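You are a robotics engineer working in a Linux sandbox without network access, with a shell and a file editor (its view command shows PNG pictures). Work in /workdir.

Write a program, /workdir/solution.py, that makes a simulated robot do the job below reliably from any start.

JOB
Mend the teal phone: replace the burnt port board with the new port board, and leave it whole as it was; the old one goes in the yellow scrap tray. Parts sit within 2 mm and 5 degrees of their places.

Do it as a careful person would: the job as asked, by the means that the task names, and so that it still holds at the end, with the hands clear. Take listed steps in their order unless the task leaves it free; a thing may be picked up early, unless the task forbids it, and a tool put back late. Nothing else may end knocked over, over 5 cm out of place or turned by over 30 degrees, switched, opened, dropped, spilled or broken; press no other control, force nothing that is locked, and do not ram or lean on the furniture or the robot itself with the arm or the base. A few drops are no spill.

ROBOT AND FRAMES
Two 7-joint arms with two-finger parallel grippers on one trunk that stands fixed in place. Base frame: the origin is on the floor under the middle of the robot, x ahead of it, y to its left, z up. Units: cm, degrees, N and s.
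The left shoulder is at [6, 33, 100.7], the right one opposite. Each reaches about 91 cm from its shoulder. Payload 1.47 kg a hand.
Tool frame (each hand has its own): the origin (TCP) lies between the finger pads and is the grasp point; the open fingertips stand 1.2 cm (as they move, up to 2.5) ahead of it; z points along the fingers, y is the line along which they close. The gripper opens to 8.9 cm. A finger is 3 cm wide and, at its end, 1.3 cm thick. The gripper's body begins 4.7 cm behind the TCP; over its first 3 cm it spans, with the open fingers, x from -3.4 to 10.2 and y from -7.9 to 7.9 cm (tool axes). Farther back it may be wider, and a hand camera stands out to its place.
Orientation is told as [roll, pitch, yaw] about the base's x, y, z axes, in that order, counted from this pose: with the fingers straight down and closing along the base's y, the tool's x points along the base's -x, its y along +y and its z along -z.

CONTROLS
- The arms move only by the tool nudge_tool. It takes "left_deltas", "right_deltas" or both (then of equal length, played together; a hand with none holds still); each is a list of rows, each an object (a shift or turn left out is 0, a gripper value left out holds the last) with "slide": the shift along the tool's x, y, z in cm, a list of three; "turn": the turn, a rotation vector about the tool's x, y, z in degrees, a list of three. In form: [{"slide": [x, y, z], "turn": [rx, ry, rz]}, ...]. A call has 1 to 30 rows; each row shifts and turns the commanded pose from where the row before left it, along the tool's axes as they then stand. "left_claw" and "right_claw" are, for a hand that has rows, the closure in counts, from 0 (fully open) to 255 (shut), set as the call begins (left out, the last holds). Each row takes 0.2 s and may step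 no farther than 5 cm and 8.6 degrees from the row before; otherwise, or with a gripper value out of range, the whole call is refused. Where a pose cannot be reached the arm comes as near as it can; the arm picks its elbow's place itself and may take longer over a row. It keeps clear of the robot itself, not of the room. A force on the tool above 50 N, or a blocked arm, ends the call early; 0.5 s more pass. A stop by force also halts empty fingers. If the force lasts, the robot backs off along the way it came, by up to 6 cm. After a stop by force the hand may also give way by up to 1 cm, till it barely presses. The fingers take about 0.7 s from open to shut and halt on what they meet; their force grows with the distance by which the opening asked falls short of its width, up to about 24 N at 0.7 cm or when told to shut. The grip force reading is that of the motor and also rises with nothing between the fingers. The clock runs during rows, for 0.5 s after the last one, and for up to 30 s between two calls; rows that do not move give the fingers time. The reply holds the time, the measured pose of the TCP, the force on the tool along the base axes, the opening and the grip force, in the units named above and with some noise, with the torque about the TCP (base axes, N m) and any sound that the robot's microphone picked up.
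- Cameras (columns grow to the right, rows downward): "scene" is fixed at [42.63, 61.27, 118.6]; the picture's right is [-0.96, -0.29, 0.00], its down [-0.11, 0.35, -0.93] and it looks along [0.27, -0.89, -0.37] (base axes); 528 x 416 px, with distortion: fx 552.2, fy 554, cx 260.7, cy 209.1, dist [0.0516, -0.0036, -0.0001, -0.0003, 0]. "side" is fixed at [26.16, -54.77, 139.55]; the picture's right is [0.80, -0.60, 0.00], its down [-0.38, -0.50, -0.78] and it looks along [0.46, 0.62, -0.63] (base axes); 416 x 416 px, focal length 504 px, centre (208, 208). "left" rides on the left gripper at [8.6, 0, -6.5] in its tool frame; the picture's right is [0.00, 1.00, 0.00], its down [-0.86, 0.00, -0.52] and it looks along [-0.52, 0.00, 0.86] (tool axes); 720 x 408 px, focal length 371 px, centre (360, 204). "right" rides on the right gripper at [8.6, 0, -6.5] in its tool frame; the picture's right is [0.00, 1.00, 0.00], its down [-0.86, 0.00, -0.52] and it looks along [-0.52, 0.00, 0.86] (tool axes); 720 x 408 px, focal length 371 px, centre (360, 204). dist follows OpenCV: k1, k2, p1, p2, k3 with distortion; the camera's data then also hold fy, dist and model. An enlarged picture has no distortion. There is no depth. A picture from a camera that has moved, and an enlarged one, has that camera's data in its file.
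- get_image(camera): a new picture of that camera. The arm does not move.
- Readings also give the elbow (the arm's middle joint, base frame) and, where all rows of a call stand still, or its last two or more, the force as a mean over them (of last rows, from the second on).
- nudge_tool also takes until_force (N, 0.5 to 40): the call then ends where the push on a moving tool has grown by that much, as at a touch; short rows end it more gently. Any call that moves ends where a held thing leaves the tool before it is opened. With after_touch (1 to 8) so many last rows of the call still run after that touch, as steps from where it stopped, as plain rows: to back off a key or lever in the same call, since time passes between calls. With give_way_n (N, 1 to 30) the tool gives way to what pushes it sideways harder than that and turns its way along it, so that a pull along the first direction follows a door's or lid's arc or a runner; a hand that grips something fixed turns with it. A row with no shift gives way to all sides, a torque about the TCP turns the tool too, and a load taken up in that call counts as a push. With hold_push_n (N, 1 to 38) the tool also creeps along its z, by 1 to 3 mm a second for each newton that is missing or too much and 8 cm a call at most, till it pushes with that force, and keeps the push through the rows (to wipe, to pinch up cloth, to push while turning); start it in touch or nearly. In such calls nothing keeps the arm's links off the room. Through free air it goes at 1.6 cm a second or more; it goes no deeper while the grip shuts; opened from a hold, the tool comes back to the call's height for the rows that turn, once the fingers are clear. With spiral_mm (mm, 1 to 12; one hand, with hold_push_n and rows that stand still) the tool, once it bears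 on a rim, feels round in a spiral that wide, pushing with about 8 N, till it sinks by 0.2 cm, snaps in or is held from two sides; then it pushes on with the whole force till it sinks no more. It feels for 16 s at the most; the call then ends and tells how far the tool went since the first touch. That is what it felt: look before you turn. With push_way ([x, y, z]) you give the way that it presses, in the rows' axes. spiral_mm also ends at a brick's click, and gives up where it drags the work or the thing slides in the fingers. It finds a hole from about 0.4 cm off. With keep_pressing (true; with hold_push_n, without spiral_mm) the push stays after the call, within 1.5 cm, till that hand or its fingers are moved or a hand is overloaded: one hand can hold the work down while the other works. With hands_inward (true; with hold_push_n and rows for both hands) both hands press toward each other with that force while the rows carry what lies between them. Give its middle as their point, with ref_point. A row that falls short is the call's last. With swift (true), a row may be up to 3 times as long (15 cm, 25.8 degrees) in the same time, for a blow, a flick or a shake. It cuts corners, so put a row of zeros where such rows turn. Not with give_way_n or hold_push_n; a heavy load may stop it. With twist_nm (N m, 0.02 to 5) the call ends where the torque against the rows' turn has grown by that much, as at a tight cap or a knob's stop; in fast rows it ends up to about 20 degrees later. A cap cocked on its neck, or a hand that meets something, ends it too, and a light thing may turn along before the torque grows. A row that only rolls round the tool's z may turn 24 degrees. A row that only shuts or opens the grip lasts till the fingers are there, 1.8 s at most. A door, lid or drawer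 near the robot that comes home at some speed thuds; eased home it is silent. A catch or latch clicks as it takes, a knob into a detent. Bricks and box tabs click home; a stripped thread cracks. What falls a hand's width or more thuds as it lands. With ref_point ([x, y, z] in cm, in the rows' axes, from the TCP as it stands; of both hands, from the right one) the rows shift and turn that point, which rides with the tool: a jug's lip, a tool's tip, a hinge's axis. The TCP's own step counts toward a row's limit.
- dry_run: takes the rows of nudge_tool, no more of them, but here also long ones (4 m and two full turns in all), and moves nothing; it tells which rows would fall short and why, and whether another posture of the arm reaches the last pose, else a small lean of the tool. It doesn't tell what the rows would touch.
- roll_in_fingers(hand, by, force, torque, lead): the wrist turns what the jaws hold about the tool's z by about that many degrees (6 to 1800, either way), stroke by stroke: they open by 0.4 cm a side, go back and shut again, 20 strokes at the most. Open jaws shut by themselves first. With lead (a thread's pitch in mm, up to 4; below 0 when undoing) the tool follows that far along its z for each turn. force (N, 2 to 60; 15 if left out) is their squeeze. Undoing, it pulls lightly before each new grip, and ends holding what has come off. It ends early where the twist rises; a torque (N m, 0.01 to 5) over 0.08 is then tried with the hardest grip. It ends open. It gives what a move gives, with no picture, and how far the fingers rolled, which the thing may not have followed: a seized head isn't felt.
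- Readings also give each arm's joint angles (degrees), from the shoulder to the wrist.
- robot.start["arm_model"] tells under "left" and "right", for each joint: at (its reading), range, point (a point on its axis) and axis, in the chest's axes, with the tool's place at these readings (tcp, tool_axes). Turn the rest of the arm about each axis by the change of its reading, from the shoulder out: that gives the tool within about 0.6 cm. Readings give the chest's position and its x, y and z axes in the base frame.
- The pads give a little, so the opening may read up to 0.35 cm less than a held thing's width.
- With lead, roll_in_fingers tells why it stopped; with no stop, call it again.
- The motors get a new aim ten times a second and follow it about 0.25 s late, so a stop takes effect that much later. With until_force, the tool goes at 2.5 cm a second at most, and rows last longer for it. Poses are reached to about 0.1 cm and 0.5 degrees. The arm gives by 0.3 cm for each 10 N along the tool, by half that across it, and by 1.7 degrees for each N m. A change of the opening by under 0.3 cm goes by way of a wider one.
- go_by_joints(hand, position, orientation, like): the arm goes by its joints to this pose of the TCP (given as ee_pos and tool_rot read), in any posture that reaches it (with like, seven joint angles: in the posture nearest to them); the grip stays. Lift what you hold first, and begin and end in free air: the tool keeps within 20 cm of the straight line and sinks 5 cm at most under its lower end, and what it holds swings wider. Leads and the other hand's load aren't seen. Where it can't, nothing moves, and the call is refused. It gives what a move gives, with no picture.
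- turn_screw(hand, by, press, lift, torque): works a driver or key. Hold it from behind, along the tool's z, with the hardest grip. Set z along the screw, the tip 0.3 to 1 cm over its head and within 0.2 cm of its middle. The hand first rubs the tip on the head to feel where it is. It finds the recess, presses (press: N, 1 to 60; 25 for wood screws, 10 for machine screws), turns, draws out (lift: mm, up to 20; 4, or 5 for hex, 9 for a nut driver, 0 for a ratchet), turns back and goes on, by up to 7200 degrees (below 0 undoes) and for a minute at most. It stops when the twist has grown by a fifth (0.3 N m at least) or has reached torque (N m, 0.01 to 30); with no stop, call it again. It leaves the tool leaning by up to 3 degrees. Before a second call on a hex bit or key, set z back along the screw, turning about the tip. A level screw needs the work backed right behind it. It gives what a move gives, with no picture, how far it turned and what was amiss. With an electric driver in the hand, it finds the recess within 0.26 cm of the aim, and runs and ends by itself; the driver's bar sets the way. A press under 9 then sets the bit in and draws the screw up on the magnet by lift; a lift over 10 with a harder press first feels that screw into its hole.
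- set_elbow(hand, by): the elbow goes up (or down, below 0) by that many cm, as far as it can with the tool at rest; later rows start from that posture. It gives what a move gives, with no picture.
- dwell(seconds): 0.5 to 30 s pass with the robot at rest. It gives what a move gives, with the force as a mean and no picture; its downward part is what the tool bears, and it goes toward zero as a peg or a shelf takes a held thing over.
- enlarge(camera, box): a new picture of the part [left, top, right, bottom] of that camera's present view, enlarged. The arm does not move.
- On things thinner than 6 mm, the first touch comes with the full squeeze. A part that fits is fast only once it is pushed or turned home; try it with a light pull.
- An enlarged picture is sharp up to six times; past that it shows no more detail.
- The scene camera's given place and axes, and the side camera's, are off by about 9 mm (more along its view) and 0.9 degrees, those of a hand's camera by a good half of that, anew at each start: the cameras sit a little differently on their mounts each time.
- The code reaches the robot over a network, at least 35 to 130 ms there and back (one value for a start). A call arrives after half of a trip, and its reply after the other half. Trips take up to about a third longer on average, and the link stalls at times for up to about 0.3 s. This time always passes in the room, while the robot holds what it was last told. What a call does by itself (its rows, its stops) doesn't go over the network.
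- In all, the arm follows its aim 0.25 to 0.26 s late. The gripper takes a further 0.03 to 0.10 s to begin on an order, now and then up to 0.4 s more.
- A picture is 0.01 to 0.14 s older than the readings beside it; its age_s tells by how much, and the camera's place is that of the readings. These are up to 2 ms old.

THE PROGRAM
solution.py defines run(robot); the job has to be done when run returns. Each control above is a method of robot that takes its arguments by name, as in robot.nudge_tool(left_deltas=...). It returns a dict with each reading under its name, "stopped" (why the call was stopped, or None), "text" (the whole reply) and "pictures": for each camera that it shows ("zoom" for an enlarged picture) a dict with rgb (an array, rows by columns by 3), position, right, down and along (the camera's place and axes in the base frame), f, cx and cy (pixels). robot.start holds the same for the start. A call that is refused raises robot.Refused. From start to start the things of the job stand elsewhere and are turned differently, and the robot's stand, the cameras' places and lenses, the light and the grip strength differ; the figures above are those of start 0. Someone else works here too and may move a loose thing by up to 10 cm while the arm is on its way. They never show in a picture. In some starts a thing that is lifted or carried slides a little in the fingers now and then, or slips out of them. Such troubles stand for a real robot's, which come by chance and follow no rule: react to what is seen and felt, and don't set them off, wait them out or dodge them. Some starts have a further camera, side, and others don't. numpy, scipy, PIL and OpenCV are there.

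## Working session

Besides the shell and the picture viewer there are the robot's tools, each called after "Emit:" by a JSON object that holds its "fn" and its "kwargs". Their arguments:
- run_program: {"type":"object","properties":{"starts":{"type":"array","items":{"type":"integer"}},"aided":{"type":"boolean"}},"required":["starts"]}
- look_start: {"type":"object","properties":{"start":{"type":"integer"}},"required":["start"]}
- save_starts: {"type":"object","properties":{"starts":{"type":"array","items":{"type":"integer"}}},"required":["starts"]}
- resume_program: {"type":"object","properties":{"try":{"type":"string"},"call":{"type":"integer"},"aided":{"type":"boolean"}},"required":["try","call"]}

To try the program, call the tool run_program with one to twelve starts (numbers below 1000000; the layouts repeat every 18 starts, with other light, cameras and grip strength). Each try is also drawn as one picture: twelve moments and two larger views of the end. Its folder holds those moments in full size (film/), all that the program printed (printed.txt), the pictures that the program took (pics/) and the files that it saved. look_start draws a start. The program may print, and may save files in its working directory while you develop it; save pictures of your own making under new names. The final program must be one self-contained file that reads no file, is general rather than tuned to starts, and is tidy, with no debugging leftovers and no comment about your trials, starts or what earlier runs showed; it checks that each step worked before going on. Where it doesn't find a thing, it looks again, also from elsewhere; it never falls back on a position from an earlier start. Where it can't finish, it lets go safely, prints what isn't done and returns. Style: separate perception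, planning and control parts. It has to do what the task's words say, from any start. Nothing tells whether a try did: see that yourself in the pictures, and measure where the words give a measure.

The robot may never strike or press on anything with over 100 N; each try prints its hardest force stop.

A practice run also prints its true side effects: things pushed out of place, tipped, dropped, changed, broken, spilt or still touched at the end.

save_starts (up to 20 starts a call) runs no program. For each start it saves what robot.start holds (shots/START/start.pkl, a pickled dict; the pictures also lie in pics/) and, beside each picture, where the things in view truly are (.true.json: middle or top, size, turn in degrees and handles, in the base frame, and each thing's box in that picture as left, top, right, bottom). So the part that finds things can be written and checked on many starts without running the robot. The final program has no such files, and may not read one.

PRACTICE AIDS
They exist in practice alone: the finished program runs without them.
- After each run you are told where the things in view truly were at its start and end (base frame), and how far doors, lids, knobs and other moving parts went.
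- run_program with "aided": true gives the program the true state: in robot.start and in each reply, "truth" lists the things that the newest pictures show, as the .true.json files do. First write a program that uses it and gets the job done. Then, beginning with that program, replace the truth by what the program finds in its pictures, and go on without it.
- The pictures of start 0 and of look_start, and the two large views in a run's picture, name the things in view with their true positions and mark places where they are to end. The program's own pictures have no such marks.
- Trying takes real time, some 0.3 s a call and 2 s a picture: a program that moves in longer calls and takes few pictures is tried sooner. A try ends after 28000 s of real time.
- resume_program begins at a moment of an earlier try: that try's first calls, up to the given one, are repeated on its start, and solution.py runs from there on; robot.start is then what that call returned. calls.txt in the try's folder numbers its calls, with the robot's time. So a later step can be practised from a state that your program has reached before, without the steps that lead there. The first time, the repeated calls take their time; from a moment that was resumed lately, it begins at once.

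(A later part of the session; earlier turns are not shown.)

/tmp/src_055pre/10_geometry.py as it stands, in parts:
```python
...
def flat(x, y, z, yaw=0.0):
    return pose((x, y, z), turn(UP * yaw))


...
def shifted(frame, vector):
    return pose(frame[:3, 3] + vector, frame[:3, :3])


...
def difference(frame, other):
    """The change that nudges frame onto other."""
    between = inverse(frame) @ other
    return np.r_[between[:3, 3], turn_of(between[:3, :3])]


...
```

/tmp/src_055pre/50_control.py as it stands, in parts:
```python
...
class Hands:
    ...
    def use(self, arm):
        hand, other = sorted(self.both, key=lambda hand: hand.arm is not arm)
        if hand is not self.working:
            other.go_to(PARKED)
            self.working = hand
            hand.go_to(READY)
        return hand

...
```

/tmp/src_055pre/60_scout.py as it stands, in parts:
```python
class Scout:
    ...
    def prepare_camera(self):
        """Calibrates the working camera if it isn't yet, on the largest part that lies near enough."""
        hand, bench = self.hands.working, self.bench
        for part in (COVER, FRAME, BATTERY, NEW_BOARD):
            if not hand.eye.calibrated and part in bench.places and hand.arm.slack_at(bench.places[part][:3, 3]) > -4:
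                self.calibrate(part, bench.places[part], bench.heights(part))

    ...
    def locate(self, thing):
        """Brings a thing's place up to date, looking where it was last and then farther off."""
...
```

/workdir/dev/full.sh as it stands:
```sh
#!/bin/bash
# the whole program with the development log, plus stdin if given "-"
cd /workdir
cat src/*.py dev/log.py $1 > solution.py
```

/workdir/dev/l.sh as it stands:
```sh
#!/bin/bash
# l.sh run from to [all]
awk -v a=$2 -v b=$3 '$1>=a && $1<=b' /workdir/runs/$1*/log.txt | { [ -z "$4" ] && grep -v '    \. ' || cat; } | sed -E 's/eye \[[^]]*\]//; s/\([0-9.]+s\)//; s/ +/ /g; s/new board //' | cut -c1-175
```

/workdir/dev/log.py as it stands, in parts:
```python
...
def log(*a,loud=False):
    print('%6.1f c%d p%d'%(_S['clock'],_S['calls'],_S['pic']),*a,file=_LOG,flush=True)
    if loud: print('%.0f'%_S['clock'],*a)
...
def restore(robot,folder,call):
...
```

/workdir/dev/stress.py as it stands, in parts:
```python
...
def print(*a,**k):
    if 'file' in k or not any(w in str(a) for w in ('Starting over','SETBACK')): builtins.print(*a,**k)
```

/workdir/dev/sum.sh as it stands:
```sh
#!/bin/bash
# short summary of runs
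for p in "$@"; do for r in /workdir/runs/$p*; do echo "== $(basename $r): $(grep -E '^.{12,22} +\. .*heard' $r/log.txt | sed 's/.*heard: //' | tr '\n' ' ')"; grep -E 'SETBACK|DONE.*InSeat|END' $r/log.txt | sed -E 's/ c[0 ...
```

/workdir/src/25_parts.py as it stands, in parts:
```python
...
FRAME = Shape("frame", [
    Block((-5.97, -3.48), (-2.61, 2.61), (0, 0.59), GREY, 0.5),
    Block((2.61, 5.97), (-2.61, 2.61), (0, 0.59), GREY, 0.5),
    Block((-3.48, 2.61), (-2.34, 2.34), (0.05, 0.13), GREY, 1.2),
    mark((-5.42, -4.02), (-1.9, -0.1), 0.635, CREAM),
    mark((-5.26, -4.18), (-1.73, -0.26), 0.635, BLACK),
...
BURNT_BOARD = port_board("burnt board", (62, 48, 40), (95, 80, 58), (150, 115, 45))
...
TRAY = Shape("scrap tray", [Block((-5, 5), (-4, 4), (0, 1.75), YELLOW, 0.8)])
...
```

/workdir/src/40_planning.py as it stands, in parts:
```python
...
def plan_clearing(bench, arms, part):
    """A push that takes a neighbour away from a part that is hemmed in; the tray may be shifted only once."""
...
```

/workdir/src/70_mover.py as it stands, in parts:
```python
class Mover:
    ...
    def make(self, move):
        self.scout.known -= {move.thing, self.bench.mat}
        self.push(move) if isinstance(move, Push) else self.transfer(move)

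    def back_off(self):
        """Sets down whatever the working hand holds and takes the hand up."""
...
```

```bash
cd /workdir; dev/l.sh 058 0 620 | head -30; dev/l.sh 058 255 280 all | head -20
```

```text
 244.1 c155 p3 identify scrap tray q0.77 [67.82 -3.75 74.16] y-38.5 t0.0 
 251.7 c161 p6 identify scrap tray q0.78 [67.82 -3.76 74.16] y-38.5 t0.0 
 257.3 c163 p7 fit scrap tray q0.59 [-0.01 -0.22 -0.03] 
 272.8 c171 p9 scan scrap tray 2 0.70 [66.67 -8.26 74.18] y120.0 t0.0 | 0.18 [56.62 12.56 74.18] y90.0 t0.0 
 283.2 c177 p12 identify scrap tray q0.71 [66.71 -8.05 74.16] y114.7 t0.0 
 291.1 c183 p15 identify frame q0.87 [ 67.78 -16.19 74.2 ] y9.4 t0.0 
 300.9 c189 p18 identify frame q0.89 [ 67.78 -16.2 74.19] y9.5 t0.0 
 310.9 c195 p21 identify battery q0.95 [58.06 11.95 74.2 ] y-90.0 t0.0 
 315.3 c197 p22 fit battery q0.88 [-0.01 -0.01 -0.06] 
 328.8 c205 p24 scan battery 1 0.57 [58.06 9.77 74.18] y-90.0 t0.0 
 337.7 c211 p27 identify battery q0.93 [58.24 9.55 74.21] y-90.0 t0.0 
 346.9 c217 p30 identify cover q0.70 [ 67.15 -25.5 74.22] y-88.4 t2.4 
 350.7 c219 p31 fit cover q0.63 [-0.02 0.01 0.88] 
 365.4 c227 p33 scan cover 1 0.77 [ 65.67 -25.58 74.18] y-90.0 t0.0 
 374.4 c233 p36 identify cover q0.75 [ 65.53 -25.64 74.18] y-88.9 t0.0 
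 382.9 c239 p39 identify frame q0.89 [ 67.62 -16.24 74.16] y7.5 t0.0 
 391.2 c245 p42 identify q0.85 [ 59. -26.88 75.4 ] y-17.1 t0.0 
 400.6 c251 p45 identify board rest q0.72 [ 59.01 -26.88 74.19] y-17.1 t0.0 
 400.6 c251 p45 END
 257.3 c162 p6 . r 24 [67.84, -3.8, 80.74] [-0.1, 0.0, -128.3] F [0.5, -0.2, 0.4] w 8.89 0.0 
 257.3 c163 p7 fit scrap tray q0.59 [-0.01 -0.22 -0.03] 
 259.5 c164 p7 . r 4 [67.84, -3.79, 80.77] [-0.1, 0.0, -128.3] F [1.6, 0.6, -0.7] w 0.02 18.5 
 262.3 c165 p7 . r 11 [67.78, -3.76, 77.62] [-0.1, 0.0, -128.4] F [0.5, 0.2, -0.3] w 0.02 18.6 
 266.7 c166 p7 . r 19 [64.66, -7.76, 77.58] [-0.1, 0.0, -128.3] F [-0.4, -0.4, 0.2] w 0.02 18.7 
 268.5 c167 p7 . r 6 [64.69, -7.72, 81.94] [-0.1, 0.0, -128.3] F [-0.2, -0.5, -0.2] w 0.02 18.7 
 271.3 c168 p7 . r 11 [60.51, -10.07, 88.96] [0.0, 21.8, 180.0] F [-0.7, 0.9, -0.7] w 8.9 0.0 
 272.8 c170 p8 . r 4 [60.52, -2.03, 88.75] [0.1, 21.8, -180.0] F [0.1, -0.3, -0.1] w 8.9 0.0 
 272.8 c171 p9 scan scrap tray 2 0.70 [66.67 -8.26 74.18] y120.0 t0.0 | 0.18 [56.62 12.56 74.18] y90.0 t0.0 
 276.6 c172 p9 . r 15 [67.2, -6.44, 88.91] [-0.2, -8.0, -105.0] F [0.2, -0.4, -0.1] w 8.9 0.0 
```

```bash
cd /workdir; cat > dev/ex8.py <<'EOF'
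def run(robot):
    r=restore(robot,'055_start212',149);b=r.bench
    r.scout.locate(TRAY);b.fast.discard(BURNT_BOARD)
    for at in (flat(62.84,.11,74.2,-31.3),None):
        if at is None: r.scout.locate(FRAME);at=shifted(b.places[FRAME]@flat(-7.3,0,0),(0,0,0))
        b.places[BURNT_BOARD]=at
        try:
            arms={h.arm:15*(h is not r.hands.working) for h in r.hands.both}
            m=plan_clearing(b,arms,BURNT_BOARD)
            if not m: print('no plan');continue
            thing=m.thing;P=b.places[thing];del b.places[BURNT_BOARD]
            r.hands.use(m.arm);r.scout.prepare_camera();r.mover.make(m);r.scout.locate(thing);print(thing.name,difference(P,m.target),'moved',difference(P,b.places[thing]))
        except Setback: r.mover.back_off()
    log('END')
EOF
dev/full.sh dev/ex8.py
```

```text
(no output)
```

Emit:
{"fn": "resume_program", "kwargs": {"try": "055_start212", "call": 149}}

```text
start 212: the program ran to its end; ended at 340 s after 63 calls; force stops 0; side effects: none; picture: runs/059_start212/film.png
truly, at the start (base frame, cm): new port board middle [59.0, -26.9, 75.6], turned -17.0 degrees; teal back cover middle [58.0, -4.0, 76.8], turned -90.0 degrees; scrap top [67.8, -3.8, 74.6], turned 142.0 degrees; board rest middle [59.0, -26.9, 74.8], turned -107.0 degrees; yellow scrap tray middle [67.8, -3.8, 75.1], turned 142.0 degrees; orange phone middle [54.0, -46.0, 74.6], turned -86.0 degrees
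truly, at the end (base frame, cm): new port board middle [59.0, -26.9, 75.6], turned -17.0 degrees; grey speaker frame middle [70.2, -14.4, 74.5], turned -3.0 degrees; orange phone battery middle [58.1, 12.0, 74.5], turned -90.0 degrees; teal back cover middle [67.1, -25.1, 74.6], turned -90.0 degrees; burnt port board middle [58.0, 1.0, 76.6], turned -90.0 degrees; scrap top [70.3, -5.6, 74.6], turned 143.0 degrees; yellow scrap tray middle [70.3, -5.6, 75.1], turned 143.0 degrees; phone leaflet middle [89.5, -2.4, 87.3], turned -90.0 degrees; board rest middle [59.0, -26.9, 74.8], turned -107.0 degrees; screen carton middle [90.0, -35.0, 77.0], turned -88.0 degrees; new phone screen middle [69.0, -47.0, 75.6], turned 90.0 degrees; screen rest middle [69.0, -47.0, 74.8], turned -90.0 degrees; orange phone middle [54.0, -46.0, 74.6], turned -86.0 degrees
scrap tray [-3.  0.  0. -0.  0. -0.] moved [-3.07 -0.08 -0.    0.    0.    0.87]
frame [ 3.  0. -0.  0.  0.  0.] moved [ 2.06  0.03  0.01  0.   -0.   -0.9 ]
```

```bash
cd /workdir; dev/full.sh; cp -r src /tmp/src_060
```

```text
(no output)
```

Emit:
{"fn": "run_program", "kwargs": {"starts": [300,301,302,303,304,305,306,307,308,309,310,311]}}

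```text
start 300: the program ran to its end; ended at 651 s after 402 calls; force stops 0; side effects: none; picture: runs/060_start300/film.png
truly, at the start (base frame, cm): new port board middle [50.4, -12.7, 75.6], turned -1.0 degrees; teal back cover middle [58.0, 1.0, 76.8], turned -90.0 degrees; scrap top [64.1, -18.0, 74.6], turned -8.0 degrees; board rest middle [50.4, -12.7, 74.8], turned -91.0 degrees; yellow scrap tray middle [64.1, -18.0, 75.1], turned -8.0 degrees; orange phone middle [54.0, -41.0, 74.6], turned -86.0 degrees
truly, at the end (base frame, cm): new port board middle [58.0, 5.9, 76.6], turned -90.0 degrees; grey speaker frame middle [58.0, 1.0, 76.7], turned -90.0 degrees; orange phone battery middle [58.0, 1.4, 76.8], turned -90.0 degrees; teal back cover middle [58.0, 1.0, 76.8], turned -90.0 degrees; burnt port board middle [64.2, -17.9, 74.8], turned -98.0 degrees; scrap top [64.2, -18.0, 74.6], turned -8.0 degrees; orange phone middle [54.0, -41.0, 74.6], turned -86.0 degrees; screen press middle [57.5, -61.0, 76.5], turned -90.0 degrees; board rest middle [50.4, -12.7, 74.8], turned -91.0 degrees; phone leaflet middle [89.3, 4.0, 87.3], turned -90.0 degrees; new phone screen middle [69.0, -42.0, 75.6], turned 90.0 degrees
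331 SETBACK in advance the frame did not snap in
Starting over with the frame: the frame did not snap in.
398 SETBACK in advance the part slipped out of the fingers
Starting over with the frame: the part slipped out of the fingers.
The phone is whole again with its new port board, and the burnt one is in the scrap tray.
651 END real 537 cpu 46

start 301: the program ran to its end; ended at 612 s after 372 calls; force stops 0; side effects: none; picture: runs/060_start301/film.png
truly, at the start (base frame, cm): new port board middle [70.3, -13.1, 75.6], turned -39.0 degrees; teal back cover middle [68.0, 11.0, 76.8], turned -90.0 degrees; scrap top [80.5, -8.0, 74.6], turned -90.0 degrees; orange phone middle [64.0, -31.0, 74.6], turned -86.0 degrees; board rest middle [70.3, -13.1, 74.8], turned -129.0 degrees
truly, at the end (base frame, cm): new port board middle [68.0, 16.0, 76.6], turned -90.0 degrees; teal back cover middle [68.0, 11.0, 76.8], turned -90.0 degrees; burnt port board middle [80.6, -7.7, 74.8], turned -90.0 degrees; scrap top [80.5, -7.6, 74.6], turned -90.0 degrees; orange phone middle [64.0, -31.0, 74.6], turned -86.0 degrees; board rest middle [70.3, -13.1, 74.8], turned -129.0 degrees; new phone screen middle [79.0, -32.0, 75.6], turned 90.0 degrees; screen rest middle [79.0, -32.0, 74.8], turned -90.0 degrees; yellow scrap tray middle [80.5, -7.6, 75.1], turned -90.0 degrees; screen press middle [67.5, -51.0, 76.5], turned -90.0 degrees
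341 SETBACK in advance the part slipped out of the fingers
Starting over with the frame: the part slipped out of the fingers.
The phone is whole again with its new port board, and the burnt one is in the scrap tray.
612 END real 511 cpu 62

start 302: the program ran to its end; ended at 463 s after 298 calls; force stops 0; side effects: none; picture: runs/060_start302/film.png
truly, at the start (base frame, cm): new port board middle [59.0, -26.9, 75.6], turned -17.0 degrees; teal back cover middle [58.0, -4.0, 76.8], turned -90.0 degrees; scrap top [67.8, -3.8, 74.6], turned 142.0 degrees; board rest middle [59.0, -26.9, 74.8], turned -107.0 degrees; orange phone middle [54.0, -46.0, 74.6], turned -86.0 degrees; yellow scrap tray middle [67.8, -3.8, 75.1], turned 142.0 degrees
truly, at the end (base frame, cm): new port board middle [58.0, 1.0, 76.6], turned -90.0 degrees; teal back cover middle [58.0, -4.0, 76.8], turned -90.0 degrees; burnt port board middle [68.0, -3.7, 74.8], turned -83.0 degrees; scrap top [67.8, -3.8, 74.6], turned 142.0 degrees; board rest middle [59.0, -26.9, 74.8], turned -107.0 degrees; yellow scrap tray middle [67.8, -3.8, 75.1], turned 142.0 degrees; orange phone middle [54.0, -46.0, 74.6], turned -86.0 degrees; new phone screen middle [69.0, -47.0, 75.6], turned 90.0 degrees; screen rest middle [69.0, -47.0, 74.8], turned -90.0 degrees; phone leaflet middle [89.5, -2.4, 87.3], turned -90.0 degrees
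232 SETBACK in advance the frame is no longer where it was
Starting over with the frame: the frame is no longer where it was.
302 SETBACK in advance the part slipped out of the fingers
Starting over with the battery: the part slipped out of the fingers.
354 SETBACK in advance the battery did not snap in
Starting over with the battery: the battery did not snap in.
The phone is whole again with its new port board, and the burnt one is in the scrap tray.
463 END real 398 cpu 30

start 303: the program ran to its end; ended at 449 s after 277 calls; force stops 0; side effects: none; picture: runs/060_start303/film.png
truly, at the start (base frame, cm): new port board middle [55.6, -3.9, 75.6], turned -27.0 degrees; teal back cover middle [58.0, 11.0, 76.8], turned -90.0 degrees; scrap top [70.5, -8.0, 74.6], turned -90.0 degrees; board rest middle [55.6, -3.9, 74.8], turned -117.0 degrees; orange phone middle [54.0, -31.0, 74.6], turned -86.0 degrees; yellow scrap tray middle [70.5, -8.0, 75.1], turned -90.0 degrees; new phone screen middle [69.0, -32.0, 75.6], turned 90.0 degrees; screen rest middle [69.0, -32.0, 74.8], turned -90.0 degrees
truly, at the end (base frame, cm): new port board middle [58.0, 16.0, 76.6], turned -91.0 degrees; grey speaker frame middle [58.0, 11.0, 76.7], turned -90.0 degrees; orange phone battery middle [58.0, 11.4, 76.8], turned -90.0 degrees; teal back cover middle [58.0, 11.0, 76.8], turned -90.0 degrees; burnt port board middle [70.5, -8.0, 74.8], turned -90.0 degrees; scrap top [70.5, -8.0, 74.6], turned -90.0 degrees; board rest middle [55.6, -3.9, 74.8], turned -117.0 degrees; orange phone middle [54.0, -31.0, 74.6], turned -86.0 degrees; screen press middle [57.5, -51.0, 76.5], turned -90.0 degrees; phone leaflet middle [89.3, 10.3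, 87.3], turned -91.0 degrees; yellow scrap tray middle [70.5, -8.0, 75.1], turned -90.0 degrees
The phone is whole again with its new port board, and the burnt one is in the scrap tray.
449 END real 374 cpu 31

start 304: the program ran to its end; ended at 406 s after 256 calls; force stops 0; side effects: none; picture: runs/060_start304/film.png
truly, at the start (base frame, cm): new port board middle [60.9, -20.7, 75.6], turned 12.0 degrees; teal back cover middle [63.0, 1.0, 76.8], turned -90.0 degrees; scrap top [75.5, -18.0, 74.6], turned -90.0 degrees; board rest middle [60.9, -20.7, 74.8], turned -78.0 degrees; orange phone middle [59.0, -41.0, 74.6], turned -86.0 degrees; yellow scrap tray middle [75.5, -18.0, 75.1], turned -90.0 degrees
truly, at the end (base frame, cm): new port board middle [63.0, 6.0, 76.6], turned -90.0 degrees; grey speaker frame middle [63.0, 1.0, 76.7], turned -90.0 degrees; orange phone battery middle [63.0, 1.4, 76.8], turned -90.0 degrees; teal back cover middle [63.0, 1.0, 76.8], turned -90.0 degrees; burnt port board middle [75.5, -18.1, 74.8], turned -90.0 degrees; scrap top [75.5, -18.0, 74.6], turned -90.0 degrees; board rest middle [60.9, -20.7, 74.8], turned -78.0 degrees; orange phone middle [59.0, -41.0, 74.6], turned -86.0 degrees; yellow scrap tray middle [75.5, -18.0, 75.1], turned -90.0 degrees; new phone screen middle [74.0, -42.0, 75.6], turned 90.0 degrees; screen rest middle [74.0, -42.0, 74.8], turned -90.0 degrees
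The phone is whole again with its new port board, and the burnt one is in the scrap tray.
406 END real 351 cpu 30

start 305: the program ran to its end; ended at 376 s after 229 calls; force stops 0; side effects: none; picture: runs/060_start305/film.png
truly, at the start (base frame, cm): new port board middle [60.8, -6.7, 75.6], turned -32.0 degrees; teal back cover middle [63.0, 11.0, 76.8], turned -90.0 degrees; scrap top [72.0, 12.3, 74.6], turned -107.0 degrees; yellow scrap tray middle [72.0, 12.3, 75.1], turned -107.0 degrees; board rest middle [60.8, -6.7, 74.8], turned -122.0 degrees
truly, at the end (base frame, cm): new port board middle [63.0, 16.0, 76.6], turned -90.0 degrees; teal back cover middle [63.0, 11.0, 76.8], turned -90.0 degrees; burnt port board middle [72.0, 12.2, 74.8], turned -108.0 degrees; scrap top [72.0, 12.3, 74.6], turned -107.0 degrees; yellow scrap tray middle [72.0, 12.3, 75.1], turned -107.0 degrees; board rest middle [60.8, -6.7, 74.8], turned -122.0 degrees; orange phone middle [59.0, -31.0, 74.6], turned -86.0 degrees; screen press middle [62.5, -51.0, 76.5], turned -90.0 degrees
The phone is whole again with its new port board, and the burnt one is in the scrap tray.
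376 END real 321 cpu 25

start 306: the program ran to its end; ended at 380 s after 244 calls; force stops 0; side effects: none; picture: runs/060_start306/film.png
truly, at the start (base frame, cm): new port board middle [69.6, -25.6, 75.6], turned 27.0 degrees; teal back cover middle [63.0, -4.0, 76.8], turned -90.0 degrees; scrap top [72.3, 1.7, 74.6], turned -1.0 degrees; orange phone middle [59.0, -46.0, 74.6], turned -86.0 degrees; yellow scrap tray middle [72.3, 1.7, 75.1], turned -1.0 degrees; board rest middle [69.6, -25.6, 74.8], turned -63.0 degrees
truly, at the end (base frame, cm): new port board middle [63.0, 1.0, 76.6], turned -89.0 degrees; teal back cover middle [63.0, -4.0, 76.8], turned -90.0 degrees; burnt port board middle [70.8, 1.7, 74.8], turned -91.0 degrees; scrap top [72.3, 1.7, 74.6], turned -1.0 degrees; board rest middle [69.6, -25.6, 74.8], turned -63.0 degrees; orange phone middle [59.0, -46.0, 74.6], turned -86.0 degrees; yellow scrap tray middle [72.3, 1.7, 75.1], turned -1.0 degrees; new phone screen middle [74.0, -47.0, 75.6], turned 90.0 degrees; screen rest middle [74.0, -47.0, 74.8], turned -90.0 degrees
The phone is whole again with its new port board, and the burnt one is in the scrap tray.
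380 END real 328 cpu 26

start 307: the program ran to its end; ended at 355 s after 232 calls; force stops 0; side effects: none; picture: runs/060_start307/film.png
truly, at the start (base frame, cm): new port board middle [53.3, -13.3, 75.6], turned -11.0 degrees; teal back cover middle [58.0, 6.0, 76.8], turned -90.0 degrees; scrap top [63.7, -7.1, 74.6], turned 43.0 degrees; board rest middle [53.3, -13.3, 74.8], turned -101.0 degrees; orange phone middle [54.0, -36.0, 74.6], turned -86.0 degrees; yellow scrap tray middle [63.7, -7.1, 75.1], turned 43.0 degrees; new phone screen middle [69.0, -37.0, 75.6], turned 90.0 degrees; screen rest middle [69.0, -37.0, 74.8], turned -90.0 degrees
truly, at the end (base frame, cm): new port board middle [58.0, 10.9, 76.6], turned -90.0 degrees; grey speaker frame middle [58.0, 6.0, 76.7], turned -90.0 degrees; orange phone battery middle [58.0, 6.4, 76.8], turned -90.0 degrees; teal back cover middle [58.0, 6.0, 76.8], turned -90.0 degrees; burnt port board middle [63.7, -7.2, 74.8], turned -91.0 degrees; scrap top [63.7, -7.1, 74.6], turned 43.0 degrees; orange phone middle [54.0, -36.0, 74.6], turned -86.0 degrees; yellow scrap tray middle [63.7, -7.1, 75.1], turned 43.0 degrees; screen press middle [57.5, -56.0, 76.5], turned -90.0 degrees; board rest middle [53.3, -13.3, 74.8], turned -101.0 degrees; phone leaflet middle [89.2, 5.4, 87.3], turned -90.0 degrees; new phone screen middle [69.0, -37.0, 75.6], turned 90.0 degrees
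The phone is whole again with its new port board, and the burnt one is in the scrap tray.
355 END real 306 cpu 25

start 308: the program ran to its end; ended at 544 s after 328 calls; force stops 0; side effects: none; picture: runs/060_start308/film.png
truly, at the start (base frame, cm): new port board middle [52.7, -10.6, 75.6], turned 7.0 degrees; teal back cover middle [53.0, 6.0, 76.8], turned -90.0 degrees; burnt port board middle [53.0, 11.0, 76.6], turned -90.0 degrees; scrap top [65.5, -13.0, 74.6], turned -90.0 degrees; board rest middle [52.7, -10.6, 74.8], turned -83.0 degrees; orange phone middle [49.0, -36.0, 74.6], turned -86.0 degrees; yellow scrap tray middle [65.5, -13.0, 75.1], turned -90.0 degrees; new phone screen middle [64.0, -37.0, 75.6], turned 90.0 degrees; screen rest middle [64.0, -37.0, 74.8], turned -90.0 degrees
truly, at the end (base frame, cm): new port board middle [53.0, 10.9, 76.6], turned -90.0 degrees; grey speaker frame middle [53.0, 6.0, 76.7], turned -90.0 degrees; orange phone battery middle [53.0, 6.4, 76.8], turned -90.0 degrees; teal back cover middle [53.0, 6.0, 76.8], turned -90.0 degrees; burnt port board middle [65.6, -12.9, 74.8], turned -90.0 degrees; scrap top [65.5, -13.0, 74.6], turned -90.0 degrees; orange phone middle [49.0, -36.0, 74.6], turned -86.0 degrees; screen press middle [52.5, -56.0, 76.5], turned -90.0 degrees; phone leaflet middle [84.9, 6.0, 87.3], turned -90.0 degrees; board rest middle [52.7, -10.6, 74.8], turned -83.0 degrees; new phone screen middle [64.0, -37.0, 75.6], turned 90.0 degrees; screen rest middle [64.0, -37.0, 74.8], turned -90.0 degrees; yellow scrap tray middle [65.5, -13.0, 75.1], turned -90.0 degrees
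416 SETBACK in advance the cover is no longer where it was
Starting over with the cover: the cover is no longer where it was.
The phone is whole again with its new port board, and the burnt one is in the scrap tray.
544 END real 468 cpu 54

start 309: the program ran to its end; ended at 505 s after 309 calls; force stops 0; side effects: none; picture: runs/060_start309/film.png
truly, at the start (base frame, cm): new port board middle [63.6, -13.1, 75.6], turned -7.0 degrees; teal back cover middle [68.0, 6.0, 76.8], turned -90.0 degrees; scrap top [73.5, -8.8, 74.6], turned -148.0 degrees; board rest middle [63.6, -13.1, 74.8], turned -97.0 degrees; orange phone middle [64.0, -36.0, 74.6], turned -86.0 degrees; yellow scrap tray middle [73.5, -8.8, 75.1], turned -148.0 degrees
truly, at the end (base frame, cm): new port board middle [68.0, 11.0, 76.6], turned -90.0 degrees; teal back cover middle [68.0, 6.0, 76.8], turned -90.0 degrees; burnt port board middle [73.0, -8.1, 74.8], turned -103.0 degrees; scrap top [73.5, -8.6, 74.6], turned -148.0 degrees; orange phone middle [64.0, -36.0, 74.6], turned -86.0 degrees; board rest middle [63.6, -13.1, 74.8], turned -97.0 degrees; yellow scrap tray middle [73.5, -8.6, 75.1], turned -148.0 degrees
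The phone is whole again with its new port board, and the burnt one is in the scrap tray.
505 END real 455 cpu 62

start 310: the program ran to its end; ended at 425 s after 273 calls; force stops 0; side effects: none; picture: runs/060_start310/film.png
truly, at the start (base frame, cm): new port board middle [66.8, 0.6, 75.6], turned -7.0 degrees; teal back cover middle [68.0, 16.0, 76.8], turned -90.0 degrees; scrap top [77.8, 17.9, 74.6], turned 98.0 degrees; board rest middle [66.8, 0.6, 74.8], turned -97.0 degrees
truly, at the end (base frame, cm): new port board middle [68.0, 21.0, 76.6], turned -89.0 degrees; grey speaker frame middle [68.0, 16.0, 76.7], turned -90.0 degrees; orange phone battery middle [68.0, 16.4, 76.8], turned -90.0 degrees; teal back cover middle [68.0, 16.0, 76.8], turned -90.0 degrees; burnt port board middle [77.9, 18.0, 74.8], turned -82.0 degrees; scrap top [77.8, 17.9, 74.6], turned 98.0 degrees; board rest middle [66.8, 0.6, 74.8], turned -97.0 degrees; yellow scrap tray middle [77.8, 17.9, 75.1], turned 98.0 degrees; screen press middle [67.5, -46.0, 76.5], turned -90.0 degrees; orange phone middle [64.0, -26.0, 74.6], turned -86.0 degrees
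204 SETBACK in advance the part slipped out of the fingers
Starting over with the new board: the part slipped out of the fingers.
The phone is whole again with its new port board, and the burnt one is in the scrap tray.
425 END real 363 cpu 30

start 311: the program ran to its end; ended at 367 s after 233 calls; force stops 0; side effects: none; picture: runs/060_start311/film.png
truly, at the start (base frame, cm): new port board middle [62.2, -13.7, 75.6], turned 25.0 degrees; teal back cover middle [68.0, 6.0, 76.8], turned -90.0 degrees; scrap top [72.7, -10.1, 74.6], turned 97.0 degrees; board rest middle [62.2, -13.7, 74.8], turned -65.0 degrees; orange phone middle [64.0, -36.0, 74.6], turned -86.0 degrees; yellow scrap tray middle [72.7, -10.1, 75.1], turned 97.0 degrees
truly, at the end (base frame, cm): new port board middle [68.0, 10.9, 76.6], turned -90.0 degrees; teal back cover middle [68.0, 6.0, 76.8], turned -90.0 degrees; burnt port board middle [72.8, -10.1, 74.8], turned -127.0 degrees; scrap top [72.7, -10.1, 74.6], turned 97.0 degrees; orange phone middle [64.0, -36.0, 74.6], turned -86.0 degrees; board rest middle [62.2, -13.7, 74.8], turned -65.0 degrees; yellow scrap tray middle [72.7, -10.1, 75.1], turned 97.0 degrees
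The phone is whole again with its new port board, and the burnt one is in the scrap tray.
367 END real 311 cpu 27
```

```bash
cd /workdir; dev/sum.sh 060 | grep -E '==|frame \[|new board \[' | cut -c1-150 | paste - - - | cut -c1-260; dev/l.sh 060_start300 255 470 | grep -v ' fit ' | cut -c1-150
```

```text
== 060_start300: pop pop pop snap snap snap 	 281.5 new board [-0.01 -0.02 -0.01 0. 0. -0.06] 	 382.6 new board [-0.03 0.02 0.04 0. -0. -0.11] 
 502.9 new board [ 0.06 0.04 0.04 -0. 0. -0.29] 	 540.0 frame [ 0.02 -0. 0.01 0. 0. 0.04] 	== 060_start301: pop pop pop snap snap snap 
 325.0 new board [ 0. -0.04 0.05 0. 0. -0.33] 	 394.6 new board [ 0. -0.05 0.07 0. -0. -0.35] 	 511.4 frame [ 0. -0. 0.02 0. 0. 0.04] 
== 060_start302: pop pop pop snap snap pop snap snap 	 228.4 new board [-0.01 0.03 0.03 -0. -0. 0.24] 	 252.1 new board [-0.01 0. 0.03 0. -0. 0.22] 
 285.7 frame [ 0.01 -0.01 0.02 -0. -0. 0.38] 	== 060_start303: pop pop pop snap snap snap 	 299.5 new board [ 0.01 0.03 0.01 0. -0. -0.66] 
 351.7 frame [ 0.01 -0.02 0.04 -0. 0. 0.02] 	== 060_start304: pop pop pop snap snap snap 	 264.0 new board [-0.01 -0.02 -0.01 0. -0. -0.23] 
 294.4 frame [ 0.01 -0.01 0.01 -0. -0. 0.06] 	== 060_start305: pop pop pop snap snap snap 	 236.8 new board [ 0. 0.06 0. -0. -0. 0.01] 
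 271.7 frame [ 0.02 -0. 0.01 0. -0. -0.21] 	== 060_start306: pop pop pop snap snap snap 	 238.7 new board [ 0.05 -0.05 0.03 0. 0. -0.05] 
 286.1 frame [ 0.02 -0.02 0.04 -0. 0. 0.11] 	== 060_start307: pop pop pop snap snap snap 	 226.9 new board [ 0.03 -0.04 0.04 0. -0. -0.25] 
 262.5 frame [ 0.01 0.01 0.03 0. -0. 0.33] 	== 060_start308: pop pop pop snap snap snap 	 313.6 new board [ 0.02 -0.03 0.08 0. -0. -0.18] 
 347.8 frame [0.03 0.01 0.05 0. 0. 0.31] 	== 060_start309: pop pop pop snap snap snap 	 375.2 new board [-0.02 -0. 0.03 0. 0. -0.07] 
 405.1 frame [ 0. -0.02 0.01 -0. 0. -0.04] 	== 060_start310: pop pop pop snap snap snap 	 261.9 new board [-0.02 -0.03 0.02 0. -0. 0.02] 
 310.1 frame [ 0.02 0.02 -0. 0. 0. 0.24] 	== 060_start311: pop pop pop snap snap snap 	 228.7 new board [0.08 0.04 0.07 0. 0. 0.22] 
 262.5 frame [ 0.03 -0.01 0.07 -0. 0. 0.05] 		
 270.6 c160 p44 feel_round [57.99 6. 79.02] F [1.8, 0.3, 2.7] 
 270.6 c160 p44 seat clicked False miss [0.02 0.01 0.04] 
 281.5 c168 p47 identify q0.87 [57.97 6. 76.34] y-90.0 t0.0 
 281.5 c168 p47 advance DONE InSeat [-0.01 -0.02 -0.01 0. 0. -0.06] 
 281.5 c168 p47 plan_move frame InSeat InSeat right w5.2 cost 2 tool [57.99 15.72 76.52] yaw -90 lean [-0. 0.] -> [58. 1.02 76.35] y-89.9 t0.0 
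 304.0 c181 p48 press [58.07 -3.33 78.81] F [-2.8, -1.9, 12.4] 
 315.2 c188 p48 feel_round [57.93 -3.33 78.83] F [0.4, -0.4, 1.8] 
 316.8 c189 p48 press [58.02 -3.26 78.82] F [-2.5, -3.2, 14.5] 
 326.6 c194 p48 feel_round [58.05 -3.3 78.85] F [-0.8, 0.6, 0.3] 
 328.2 c195 p48 press [58.15 -3.2 78.82] F [-7.5, -4.7, 18.2] 
 328.2 c195 p48 seat frame clicked False miss [0.14 0.14 0.12] 
 331.4 c197 p48 SETBACK in advance the frame did not snap in
 340.7 c204 p51 identify frame q0.92 [58.1 1.76 76.65] y-89.8 t2.6 
 340.7 c204 p51 plan_move frame Aside Aside right w5.2 cost 2 tool [58.1 -2.64 78.77] yaw -90 lean [ 3. -0.] -> [55. 20.02 74.2 ] y-89.9 t0.0 
 346.3 c208 p53 plan_move frame Aside Aside right w5.2 cost 2 tool [58.1 -2.64 78.77] yaw -90 lean [ 3. -0.] -> [55. 20.02 74.2 ] y-89.9 t0.0 
 373.9 c228 p57 identify frame q0.97 [55.05 19.91 74.21] y-90.2 t0.0 
 373.9 c228 p57 advance DONE frame Aside 
 382.6 c234 p60 identify q0.83 [58.01 6.03 76.4 ] y-90.0 t0.0 
 382.6 c234 p60 advance DONE InSeat [-0.03 0.02 0.04 0. -0. -0.11] 
 382.6 c234 p60 plan_move frame InSeat InSeat right w5.2 cost 2 tool [55.03 15.61 76.53] yaw -270 lean [-0. -0.] -> [58. 1.02 76.35] y-89.9 t0.0 
 397.9 c243 p61 SETBACK in advance the part slipped out of the fingers
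 404.5 c248 p63 scan frame 6 0.44 [56.28 12.37 74.2 ] y-90.0 t0.0 | 0.27 [44.69 -4.3 76.35] y-90.0 t0.0 | 0.22 [44.69 11.65 76.35] y90.0 t0.0 
 413.4 c254 p66 identify frame q0.89 [56.53 11.72 75.46] y-90.6 t11.2 
 421.8 c260 p69 identify q0.57 [58.02 5.96 76.38] y-90.3 t0.0 
 421.8 c260 p69 plan_move frame Aside Aside right w5.2 cost 2 tool [56.24 7.85 78.43] yaw -90 lean [-9. -6.] -> [55. 20.02 74.2 ] y-89.9 t0.0 
 432.2 c264 p71 plan_move frame Aside Aside left w5.2 cost 2 tool [56.24 7.85 78.43] yaw 270 lean [-9. -6.] -> [57. 24.02 74.2 ] y-179.9 t0.0 
 438.1 c265 p71 go_to right (34, 42, 103, 90) 
 440.5 c266 p71 go_to left (52, 20, 100, 90) 
 449.4 c272 p74 identify frame q0.85 [56.52 11.69 75.46] y-90.5 t11.5 
 449.4 c272 p74 plan_move frame Aside Aside left w5.2 cost 2 tool [56.24 7.85 78.46] yaw 270 lean [-10. -6.] -> [57. 24.02 74.2 ] y-179.9 t0.0 
```

```bash
cd /workdir; dev/l.sh 060_start302 295 410 | grep -v ' fit ' | cut -c1-150; cat dev/slide.py | head -20
```

```text
 302.2 c195 p50 SETBACK in advance the part slipped out of the fingers
 311.9 c202 p53 identify burnt board q0.78 [67.99 -3.75 74.63] y-83.5 t0.0 
 316.5 c206 p55 scan battery 1 0.56 [58.01 12.04 74.2 ] y-90.0 t0.0 
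 325.3 c212 p58 identify battery q0.96 [58.15 12.25 74.24] y-94.7 t0.0 
 325.3 c212 p58 plan_move battery InSeat InSeat right w4.4 cost 2 tool [58.15 12.25 76.68] yaw -275 lean [-0. -0.] -> [58. -3.57 76.5 ] y-90.1 t0.0 
 348.6 c225 p59 feel_round [58.03 -3.54 79.08] F [1.1, 0.5, -0.6] 
 350.2 c226 p59 press [58.03 -3.54 79.08] F [-5.7, -4.2, 13.4] 
 350.2 c226 p59 seat battery clicked True miss [0.03 0.03 0.14] 
 353.8 c228 p59 SETBACK in advance the battery did not snap in
 362.9 c235 p62 identify battery q0.96 [58.01 -3.56 76.63] y-90.2 t0.0 
 362.9 c235 p62 plan_move battery InSeat InSeat right w4.4 cost 2 tool [58.01 -3.56 79.07] yaw -90 lean [-0. -0.] -> [58. -3.57 76.5 ] y-90.1 t0.0 
 388.1 c250 p63 feel_round [58.01 -3.55 78.99] F [0.5, 0.8, 0.4] 
 389.6 c251 p63 press [58.02 -3.55 78.99] F [-6.1, -3.3, 12.2] 
 389.6 c251 p63 seat battery clicked True miss [ 0.02 -0.03 0.02] 
 401.1 c259 p66 identify battery q0.95 [58.01 -3.61 76.51] y-90.1 t0.0 
 401.1 c259 p66 advance DONE battery InSeat [ 0.03 0.01 0.01 0. -0. -0.05] 
 409.6 c265 p69 identify cover q0.93 [ 67.01 -18.07 74.19] y-90.0 t0.0 
 409.6 c265 p69 plan_move cover InSeat InSeat right w5.8 cost 2 tool [ 67.01 -18.07 76.42] yaw -90 lean [ 0. -0.] -> [58. -3.98 76.35] y-90.1 t0.0 
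import sys,glob,re,numpy as np
N=0
for f in sorted(sum((glob.glob('/workdir/runs/%s*/log.txt'%a) for a in sys.argv[1:]),[])):
    last=None;seen={};out=[]
    for l in open(f):
        if 'SETBACK' in l: last=None
        m=re.search(r'plan_move (.*?) (Aside|InTray|InSeat) .* w\d.* -> \[(.*?)\] y(\S+)',l)
        if m: last=(m[1],np.array(m[3].split(),float),float(m[4]),m[2])
        if 'go_to' in l: last=None
        m=re.search(r'^ *(\S+) .*identify (.*?) q\S+ \[(.*?)\] y(\S+) t(\S+)',l)
        if m:
            p=np.array(m[3].split(),float);y=float(m[4])
            if last and last[0]==m[2]:
                N+=1;d=p-last[1];dy=(y-last[2]+180)%360-180
                if np.abs(d).max()>.2 or abs(dy)>2: out.append('%s %s %s d%s y%.1f t%s'%(m[1],m[2],last[3],d.round(2),dy,m[5]))
                last=None
        if 'no longer' in l: out.append(l.split('SETBACK')[-1].strip())
    if out: print(f.split('/')[-2],*out[:5],sep=' | ')
print(N)
```

```bash
cd /workdir; grep -E 'burnt|tray' runs/060_start301/log.txt | grep -v scan | cut -c1-190 | sed -E 's/eye \[[^]]*\]//' | head; t=$(grep 'fit scrap tray' runs/060_start301/log.txt | head -1 | awk '{print int($1)}'); dev/l.sh 060_start301 $t $((t+14)) all | cut -c1-150; python dev/slide.py 060 | cut -c1-250
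```

```text
 191.4 c111 p36 identify scrap tray q0.94 [80.51 -7.96 74.18] y90.0 t0.0  (0.1s)
 191.4 c111 p36 plan_move burnt board InTray InTray right w1.6 cost 37 tool [67.75 15.99 79.25] yaw -180 lean [ -0. -35.] -> [80.51 -7.96 74.58] y-90.0 t0.0 (1.5s)
 206.2 c122 p37 fit scrap tray q0.69 [-0.01  0.04 -0.1 ] (0.0s)
 218.8 c132 p40 identify burnt board q0.85 [80.54 -7.65 74.58] y-89.7 t0.0  (0.2s)
 218.8 c132 p40 advance DONE burnt board InTray  (0.4s)
 388.5 c236 p71 identify burnt board q0.81 [80.56 -7.67 74.6 ] y-89.7 t0.0  (0.2s)
 453.4 c269 p83 identify burnt board q0.83 [80.55 -7.66 74.61] y-89.7 t0.0  (0.2s)
 600.0 c364 p109 identify scrap tray q0.94 [80.48 -7.63 74.18] y90.1 t0.0  (0.1s)
 606.3 c370 p112 identify burnt board q0.82 [80.56 -7.65 74.68] y-89.7 t0.0  (0.2s)
 606.3 c370 p112 advance DONE burnt board InTray  (0.6s)
 206.2 c121 p36 . r 11 [80.31, -8.05, 80.29] [0.1, 35.3, -179.7] F [-0.9, -0.8, 0.2] w 1.6 10.0 
 206.2 c122 p37 fit scrap tray q0.69 [-0.01 0.04 -0.1 ] 
 207.9 c123 p37 . r 5 [80.3, -7.99, 78.1] [0.1, 35.3, -179.7] F [0.2, 0.0, -0.8] w 1.6 10.0 
 209.5 c124 p37 . r 5 [80.32, -7.99, 77.52] [0.1, 35.3, -179.7] F [-0.9, -0.5, 2.1] w 1.6 9.6 
 210.9 c125 p37 . r 3 [80.32, -8.01, 77.5] [0.0, 35.4, -179.7] F [1.3, -0.1, 2.0] w 2.68 0.0 
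 212.7 c126 p37 . r 6 [80.17, -7.98, 82.26] [0.0, 35.3, -179.7] F [0.2, -0.9, -0.3] w 2.68 0.0 
 215.0 c127 p37 . r 9 [76.98, -10.12, 83.84] [0.1, 12.2, -149.8] F [-0.5, 0.1, 0.0] w 8.84 0.1 
 217.3 c129 p38 . r 8 [74.89, -8.03, 82.95] [-0.1, 22.3, -180.0] F [0.0, -0.2, 0.0] w 8.84 0.1 
 218.8 c131 p39 . r 4 [76.43, -7.96, 83.79] [0.2, 12.3, -180.0] F [0.4, 0.5, 0.3] w 8.84 0.1 
 218.8 c132 p40 identify burnt board q0.85 [80.54 -7.65 74.58] y-89.7 t0.0 
 218.8 c132 p40 advance DONE burnt board InTray 
060_start301 | 218.8 burnt board InTray d[0.03 0.31 0.  ] y0.3 t0.0
060_start302 | in advance the frame is no longer where it was
060_start308 | in advance the cover is no longer where it was
060_start309 | 91.2 cover Aside d[-0.22 -0.05 -0.03] y0.0 t0.0
97
```

```bash
cd /workdir; for f in $(grep -l 'no longer where' runs/*/log.txt); do echo "== $f"; grep -B3 -A6 'no longer where' $f | grep -E 'plan_move|identify|SETBACK|scan' | sed -E 's/eye \[[^]]*\]//; s/\([0-9.]+s\)//; s/ +/ /g' | cut -c1-140 | head -3;  grep -A22 'no longer where' $f | grep -E 'identify' | sed -E 's/eye \[[^]]*\]//; s/\([0-9.]+s\)//; s/ +/ /g' | cut -c1-100 | head -2; done 2>&1 | head -70
```

```text
== runs/031_start2/log.txt
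 287.2 c174 p46 plan_move cover InSeat InSeat left w5.8 cost 2 tool [61.98 6.93 76.42] yaw 270 lean [ 0. -0.] -> [53. 6.02 76.36] y-90.0 t0.
 292.3 c176 p47 SETBACK in advance the cover is no longer where it was
 301.9 c183 p50 identify cover q0.74 [62.95 1.92 74.21] y-89.5 t0.0 TRUE [62.9, 1.9, 74.6] y-90 t0 
 301.9 c183 p50 identify cover q0.74 [62.95 1.92 74.21] y-89.5 t0.0 TRUE [62.9, 1.9, 74.6] y-90 t0 
== runs/054_start200/log.txt
 472.5 c299 p117 plan_move burnt board InTray drag right [ 77.19 -11.48 77.78] y-0.4 t165.0 -> [68.52 -6.5 77.78] y-0.4 t165.0 
 476.4 c301 p118 SETBACK in advance the burnt board is no longer where it was
 484.8 c308 p121 identify burnt board q0.33 [ 77.74 -12.15 72.95] y-180.0 t162.6 
 484.8 c308 p121 identify burnt board q0.33 [ 77.74 -12.15 72.95] y-180.0 t162.6 
 498.3 c318 p126 identify burnt board q0.43 [81.52 -3.65 78.11] y-144.7 t54.4 
== runs/054_start201/log.txt
 284.1 c189 p63 plan_move burnt board InTray shove left [68.7 7.67 78.92] y-0.0 t180.0 -> [66.7 7.67 78.92] y-0.0 t180.0 
 287.7 c191 p64 SETBACK in advance the burnt board is no longer where it was
 296.9 c198 p67 identify burnt board q0.61 [65.65 6.93 76.15] y0.3 t161.2 
 296.9 c198 p67 identify burnt board q0.61 [65.65 6.93 76.15] y0.3 t161.2 
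 310.5 c208 p72 identify burnt board q0.77 [69.99 -0.05 76.42] y-102.3 t14.7 
== runs/055_start200/log.txt
 382.3 c245 p77 plan_move burnt board InTray drag right [61.91 -5.4 77.11] y-0.5 t180.0 -> [61.92 -3.9 77.11] y-0.5 t180.0 
 387.4 c247 p78 SETBACK in advance the burnt board is no longer where it was
 396.8 c254 p81 identify burnt board q0.07 [62.22 -6.86 74.97] y-90.2 t22.1 
 396.8 c254 p81 identify burnt board q0.07 [62.22 -6.86 74.97] y-90.2 t22.1 
 410.5 c264 p86 identify burnt board q0.81 [69.44 -3.79 74.24] y-93.8 t0.0 
== runs/055_start203/log.txt
 502.4 c339 p106 plan_move cover InSeat InSeat left w5.8 cost 2 tool [68.03 25.02 76.39] yaw 270 lean [ 0. -0.] -> [68. 6.03 76.32] y-90.0 t
 506.4 c341 p107 SETBACK in advance the cover is no longer where it was
 515.7 c348 p110 identify cover q0.91 [76.97 26.58 74.22] y-90.0 t0.0 
 515.7 c348 p110 identify cover q0.91 [76.97 26.58 74.22] y-90.0 t0.0 
== runs/060_start302/log.txt
 228.4 c147 p38 plan_move frame InSeat InSeat right w5.2 cost 2 tool [ 52.04 -25.38 76.53] yaw -270 lean [0. 0.] -> [58. -3.98 76.35] y-90.1
 232.0 c149 p39 SETBACK in advance the frame is no longer where it was
 241.4 c156 p42 identify frame q0.92 [ 50.84 -25.99 74.18] y-90.7 t0.0 
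 241.4 c156 p42 identify frame q0.92 [ 50.84 -25.99 74.18] y-90.7 t0.0 
 252.1 c162 p45 identify new board q0.84 [58.01 1. 76.38] y-89.9 t0.0 
== runs/060_start308/log.txt
 408.1 c253 p74 plan_move cover InSeat InSeat left w5.8 cost 2 tool [62. 5.02 76.39] yaw 90 lean [ 0. -0.] -> [52.99 6.02 76.32] y-90.0 t0.0
 415.9 c255 p75 SETBACK in advance the cover is no longer where it was
 425.5 c262 p78 identify cover q0.87 [59.68 0.52 74.14] y-93.3 t0.0 
 425.5 c262 p78 identify cover q0.87 [59.68 0.52 74.14] y-93.3 t0.0 
```

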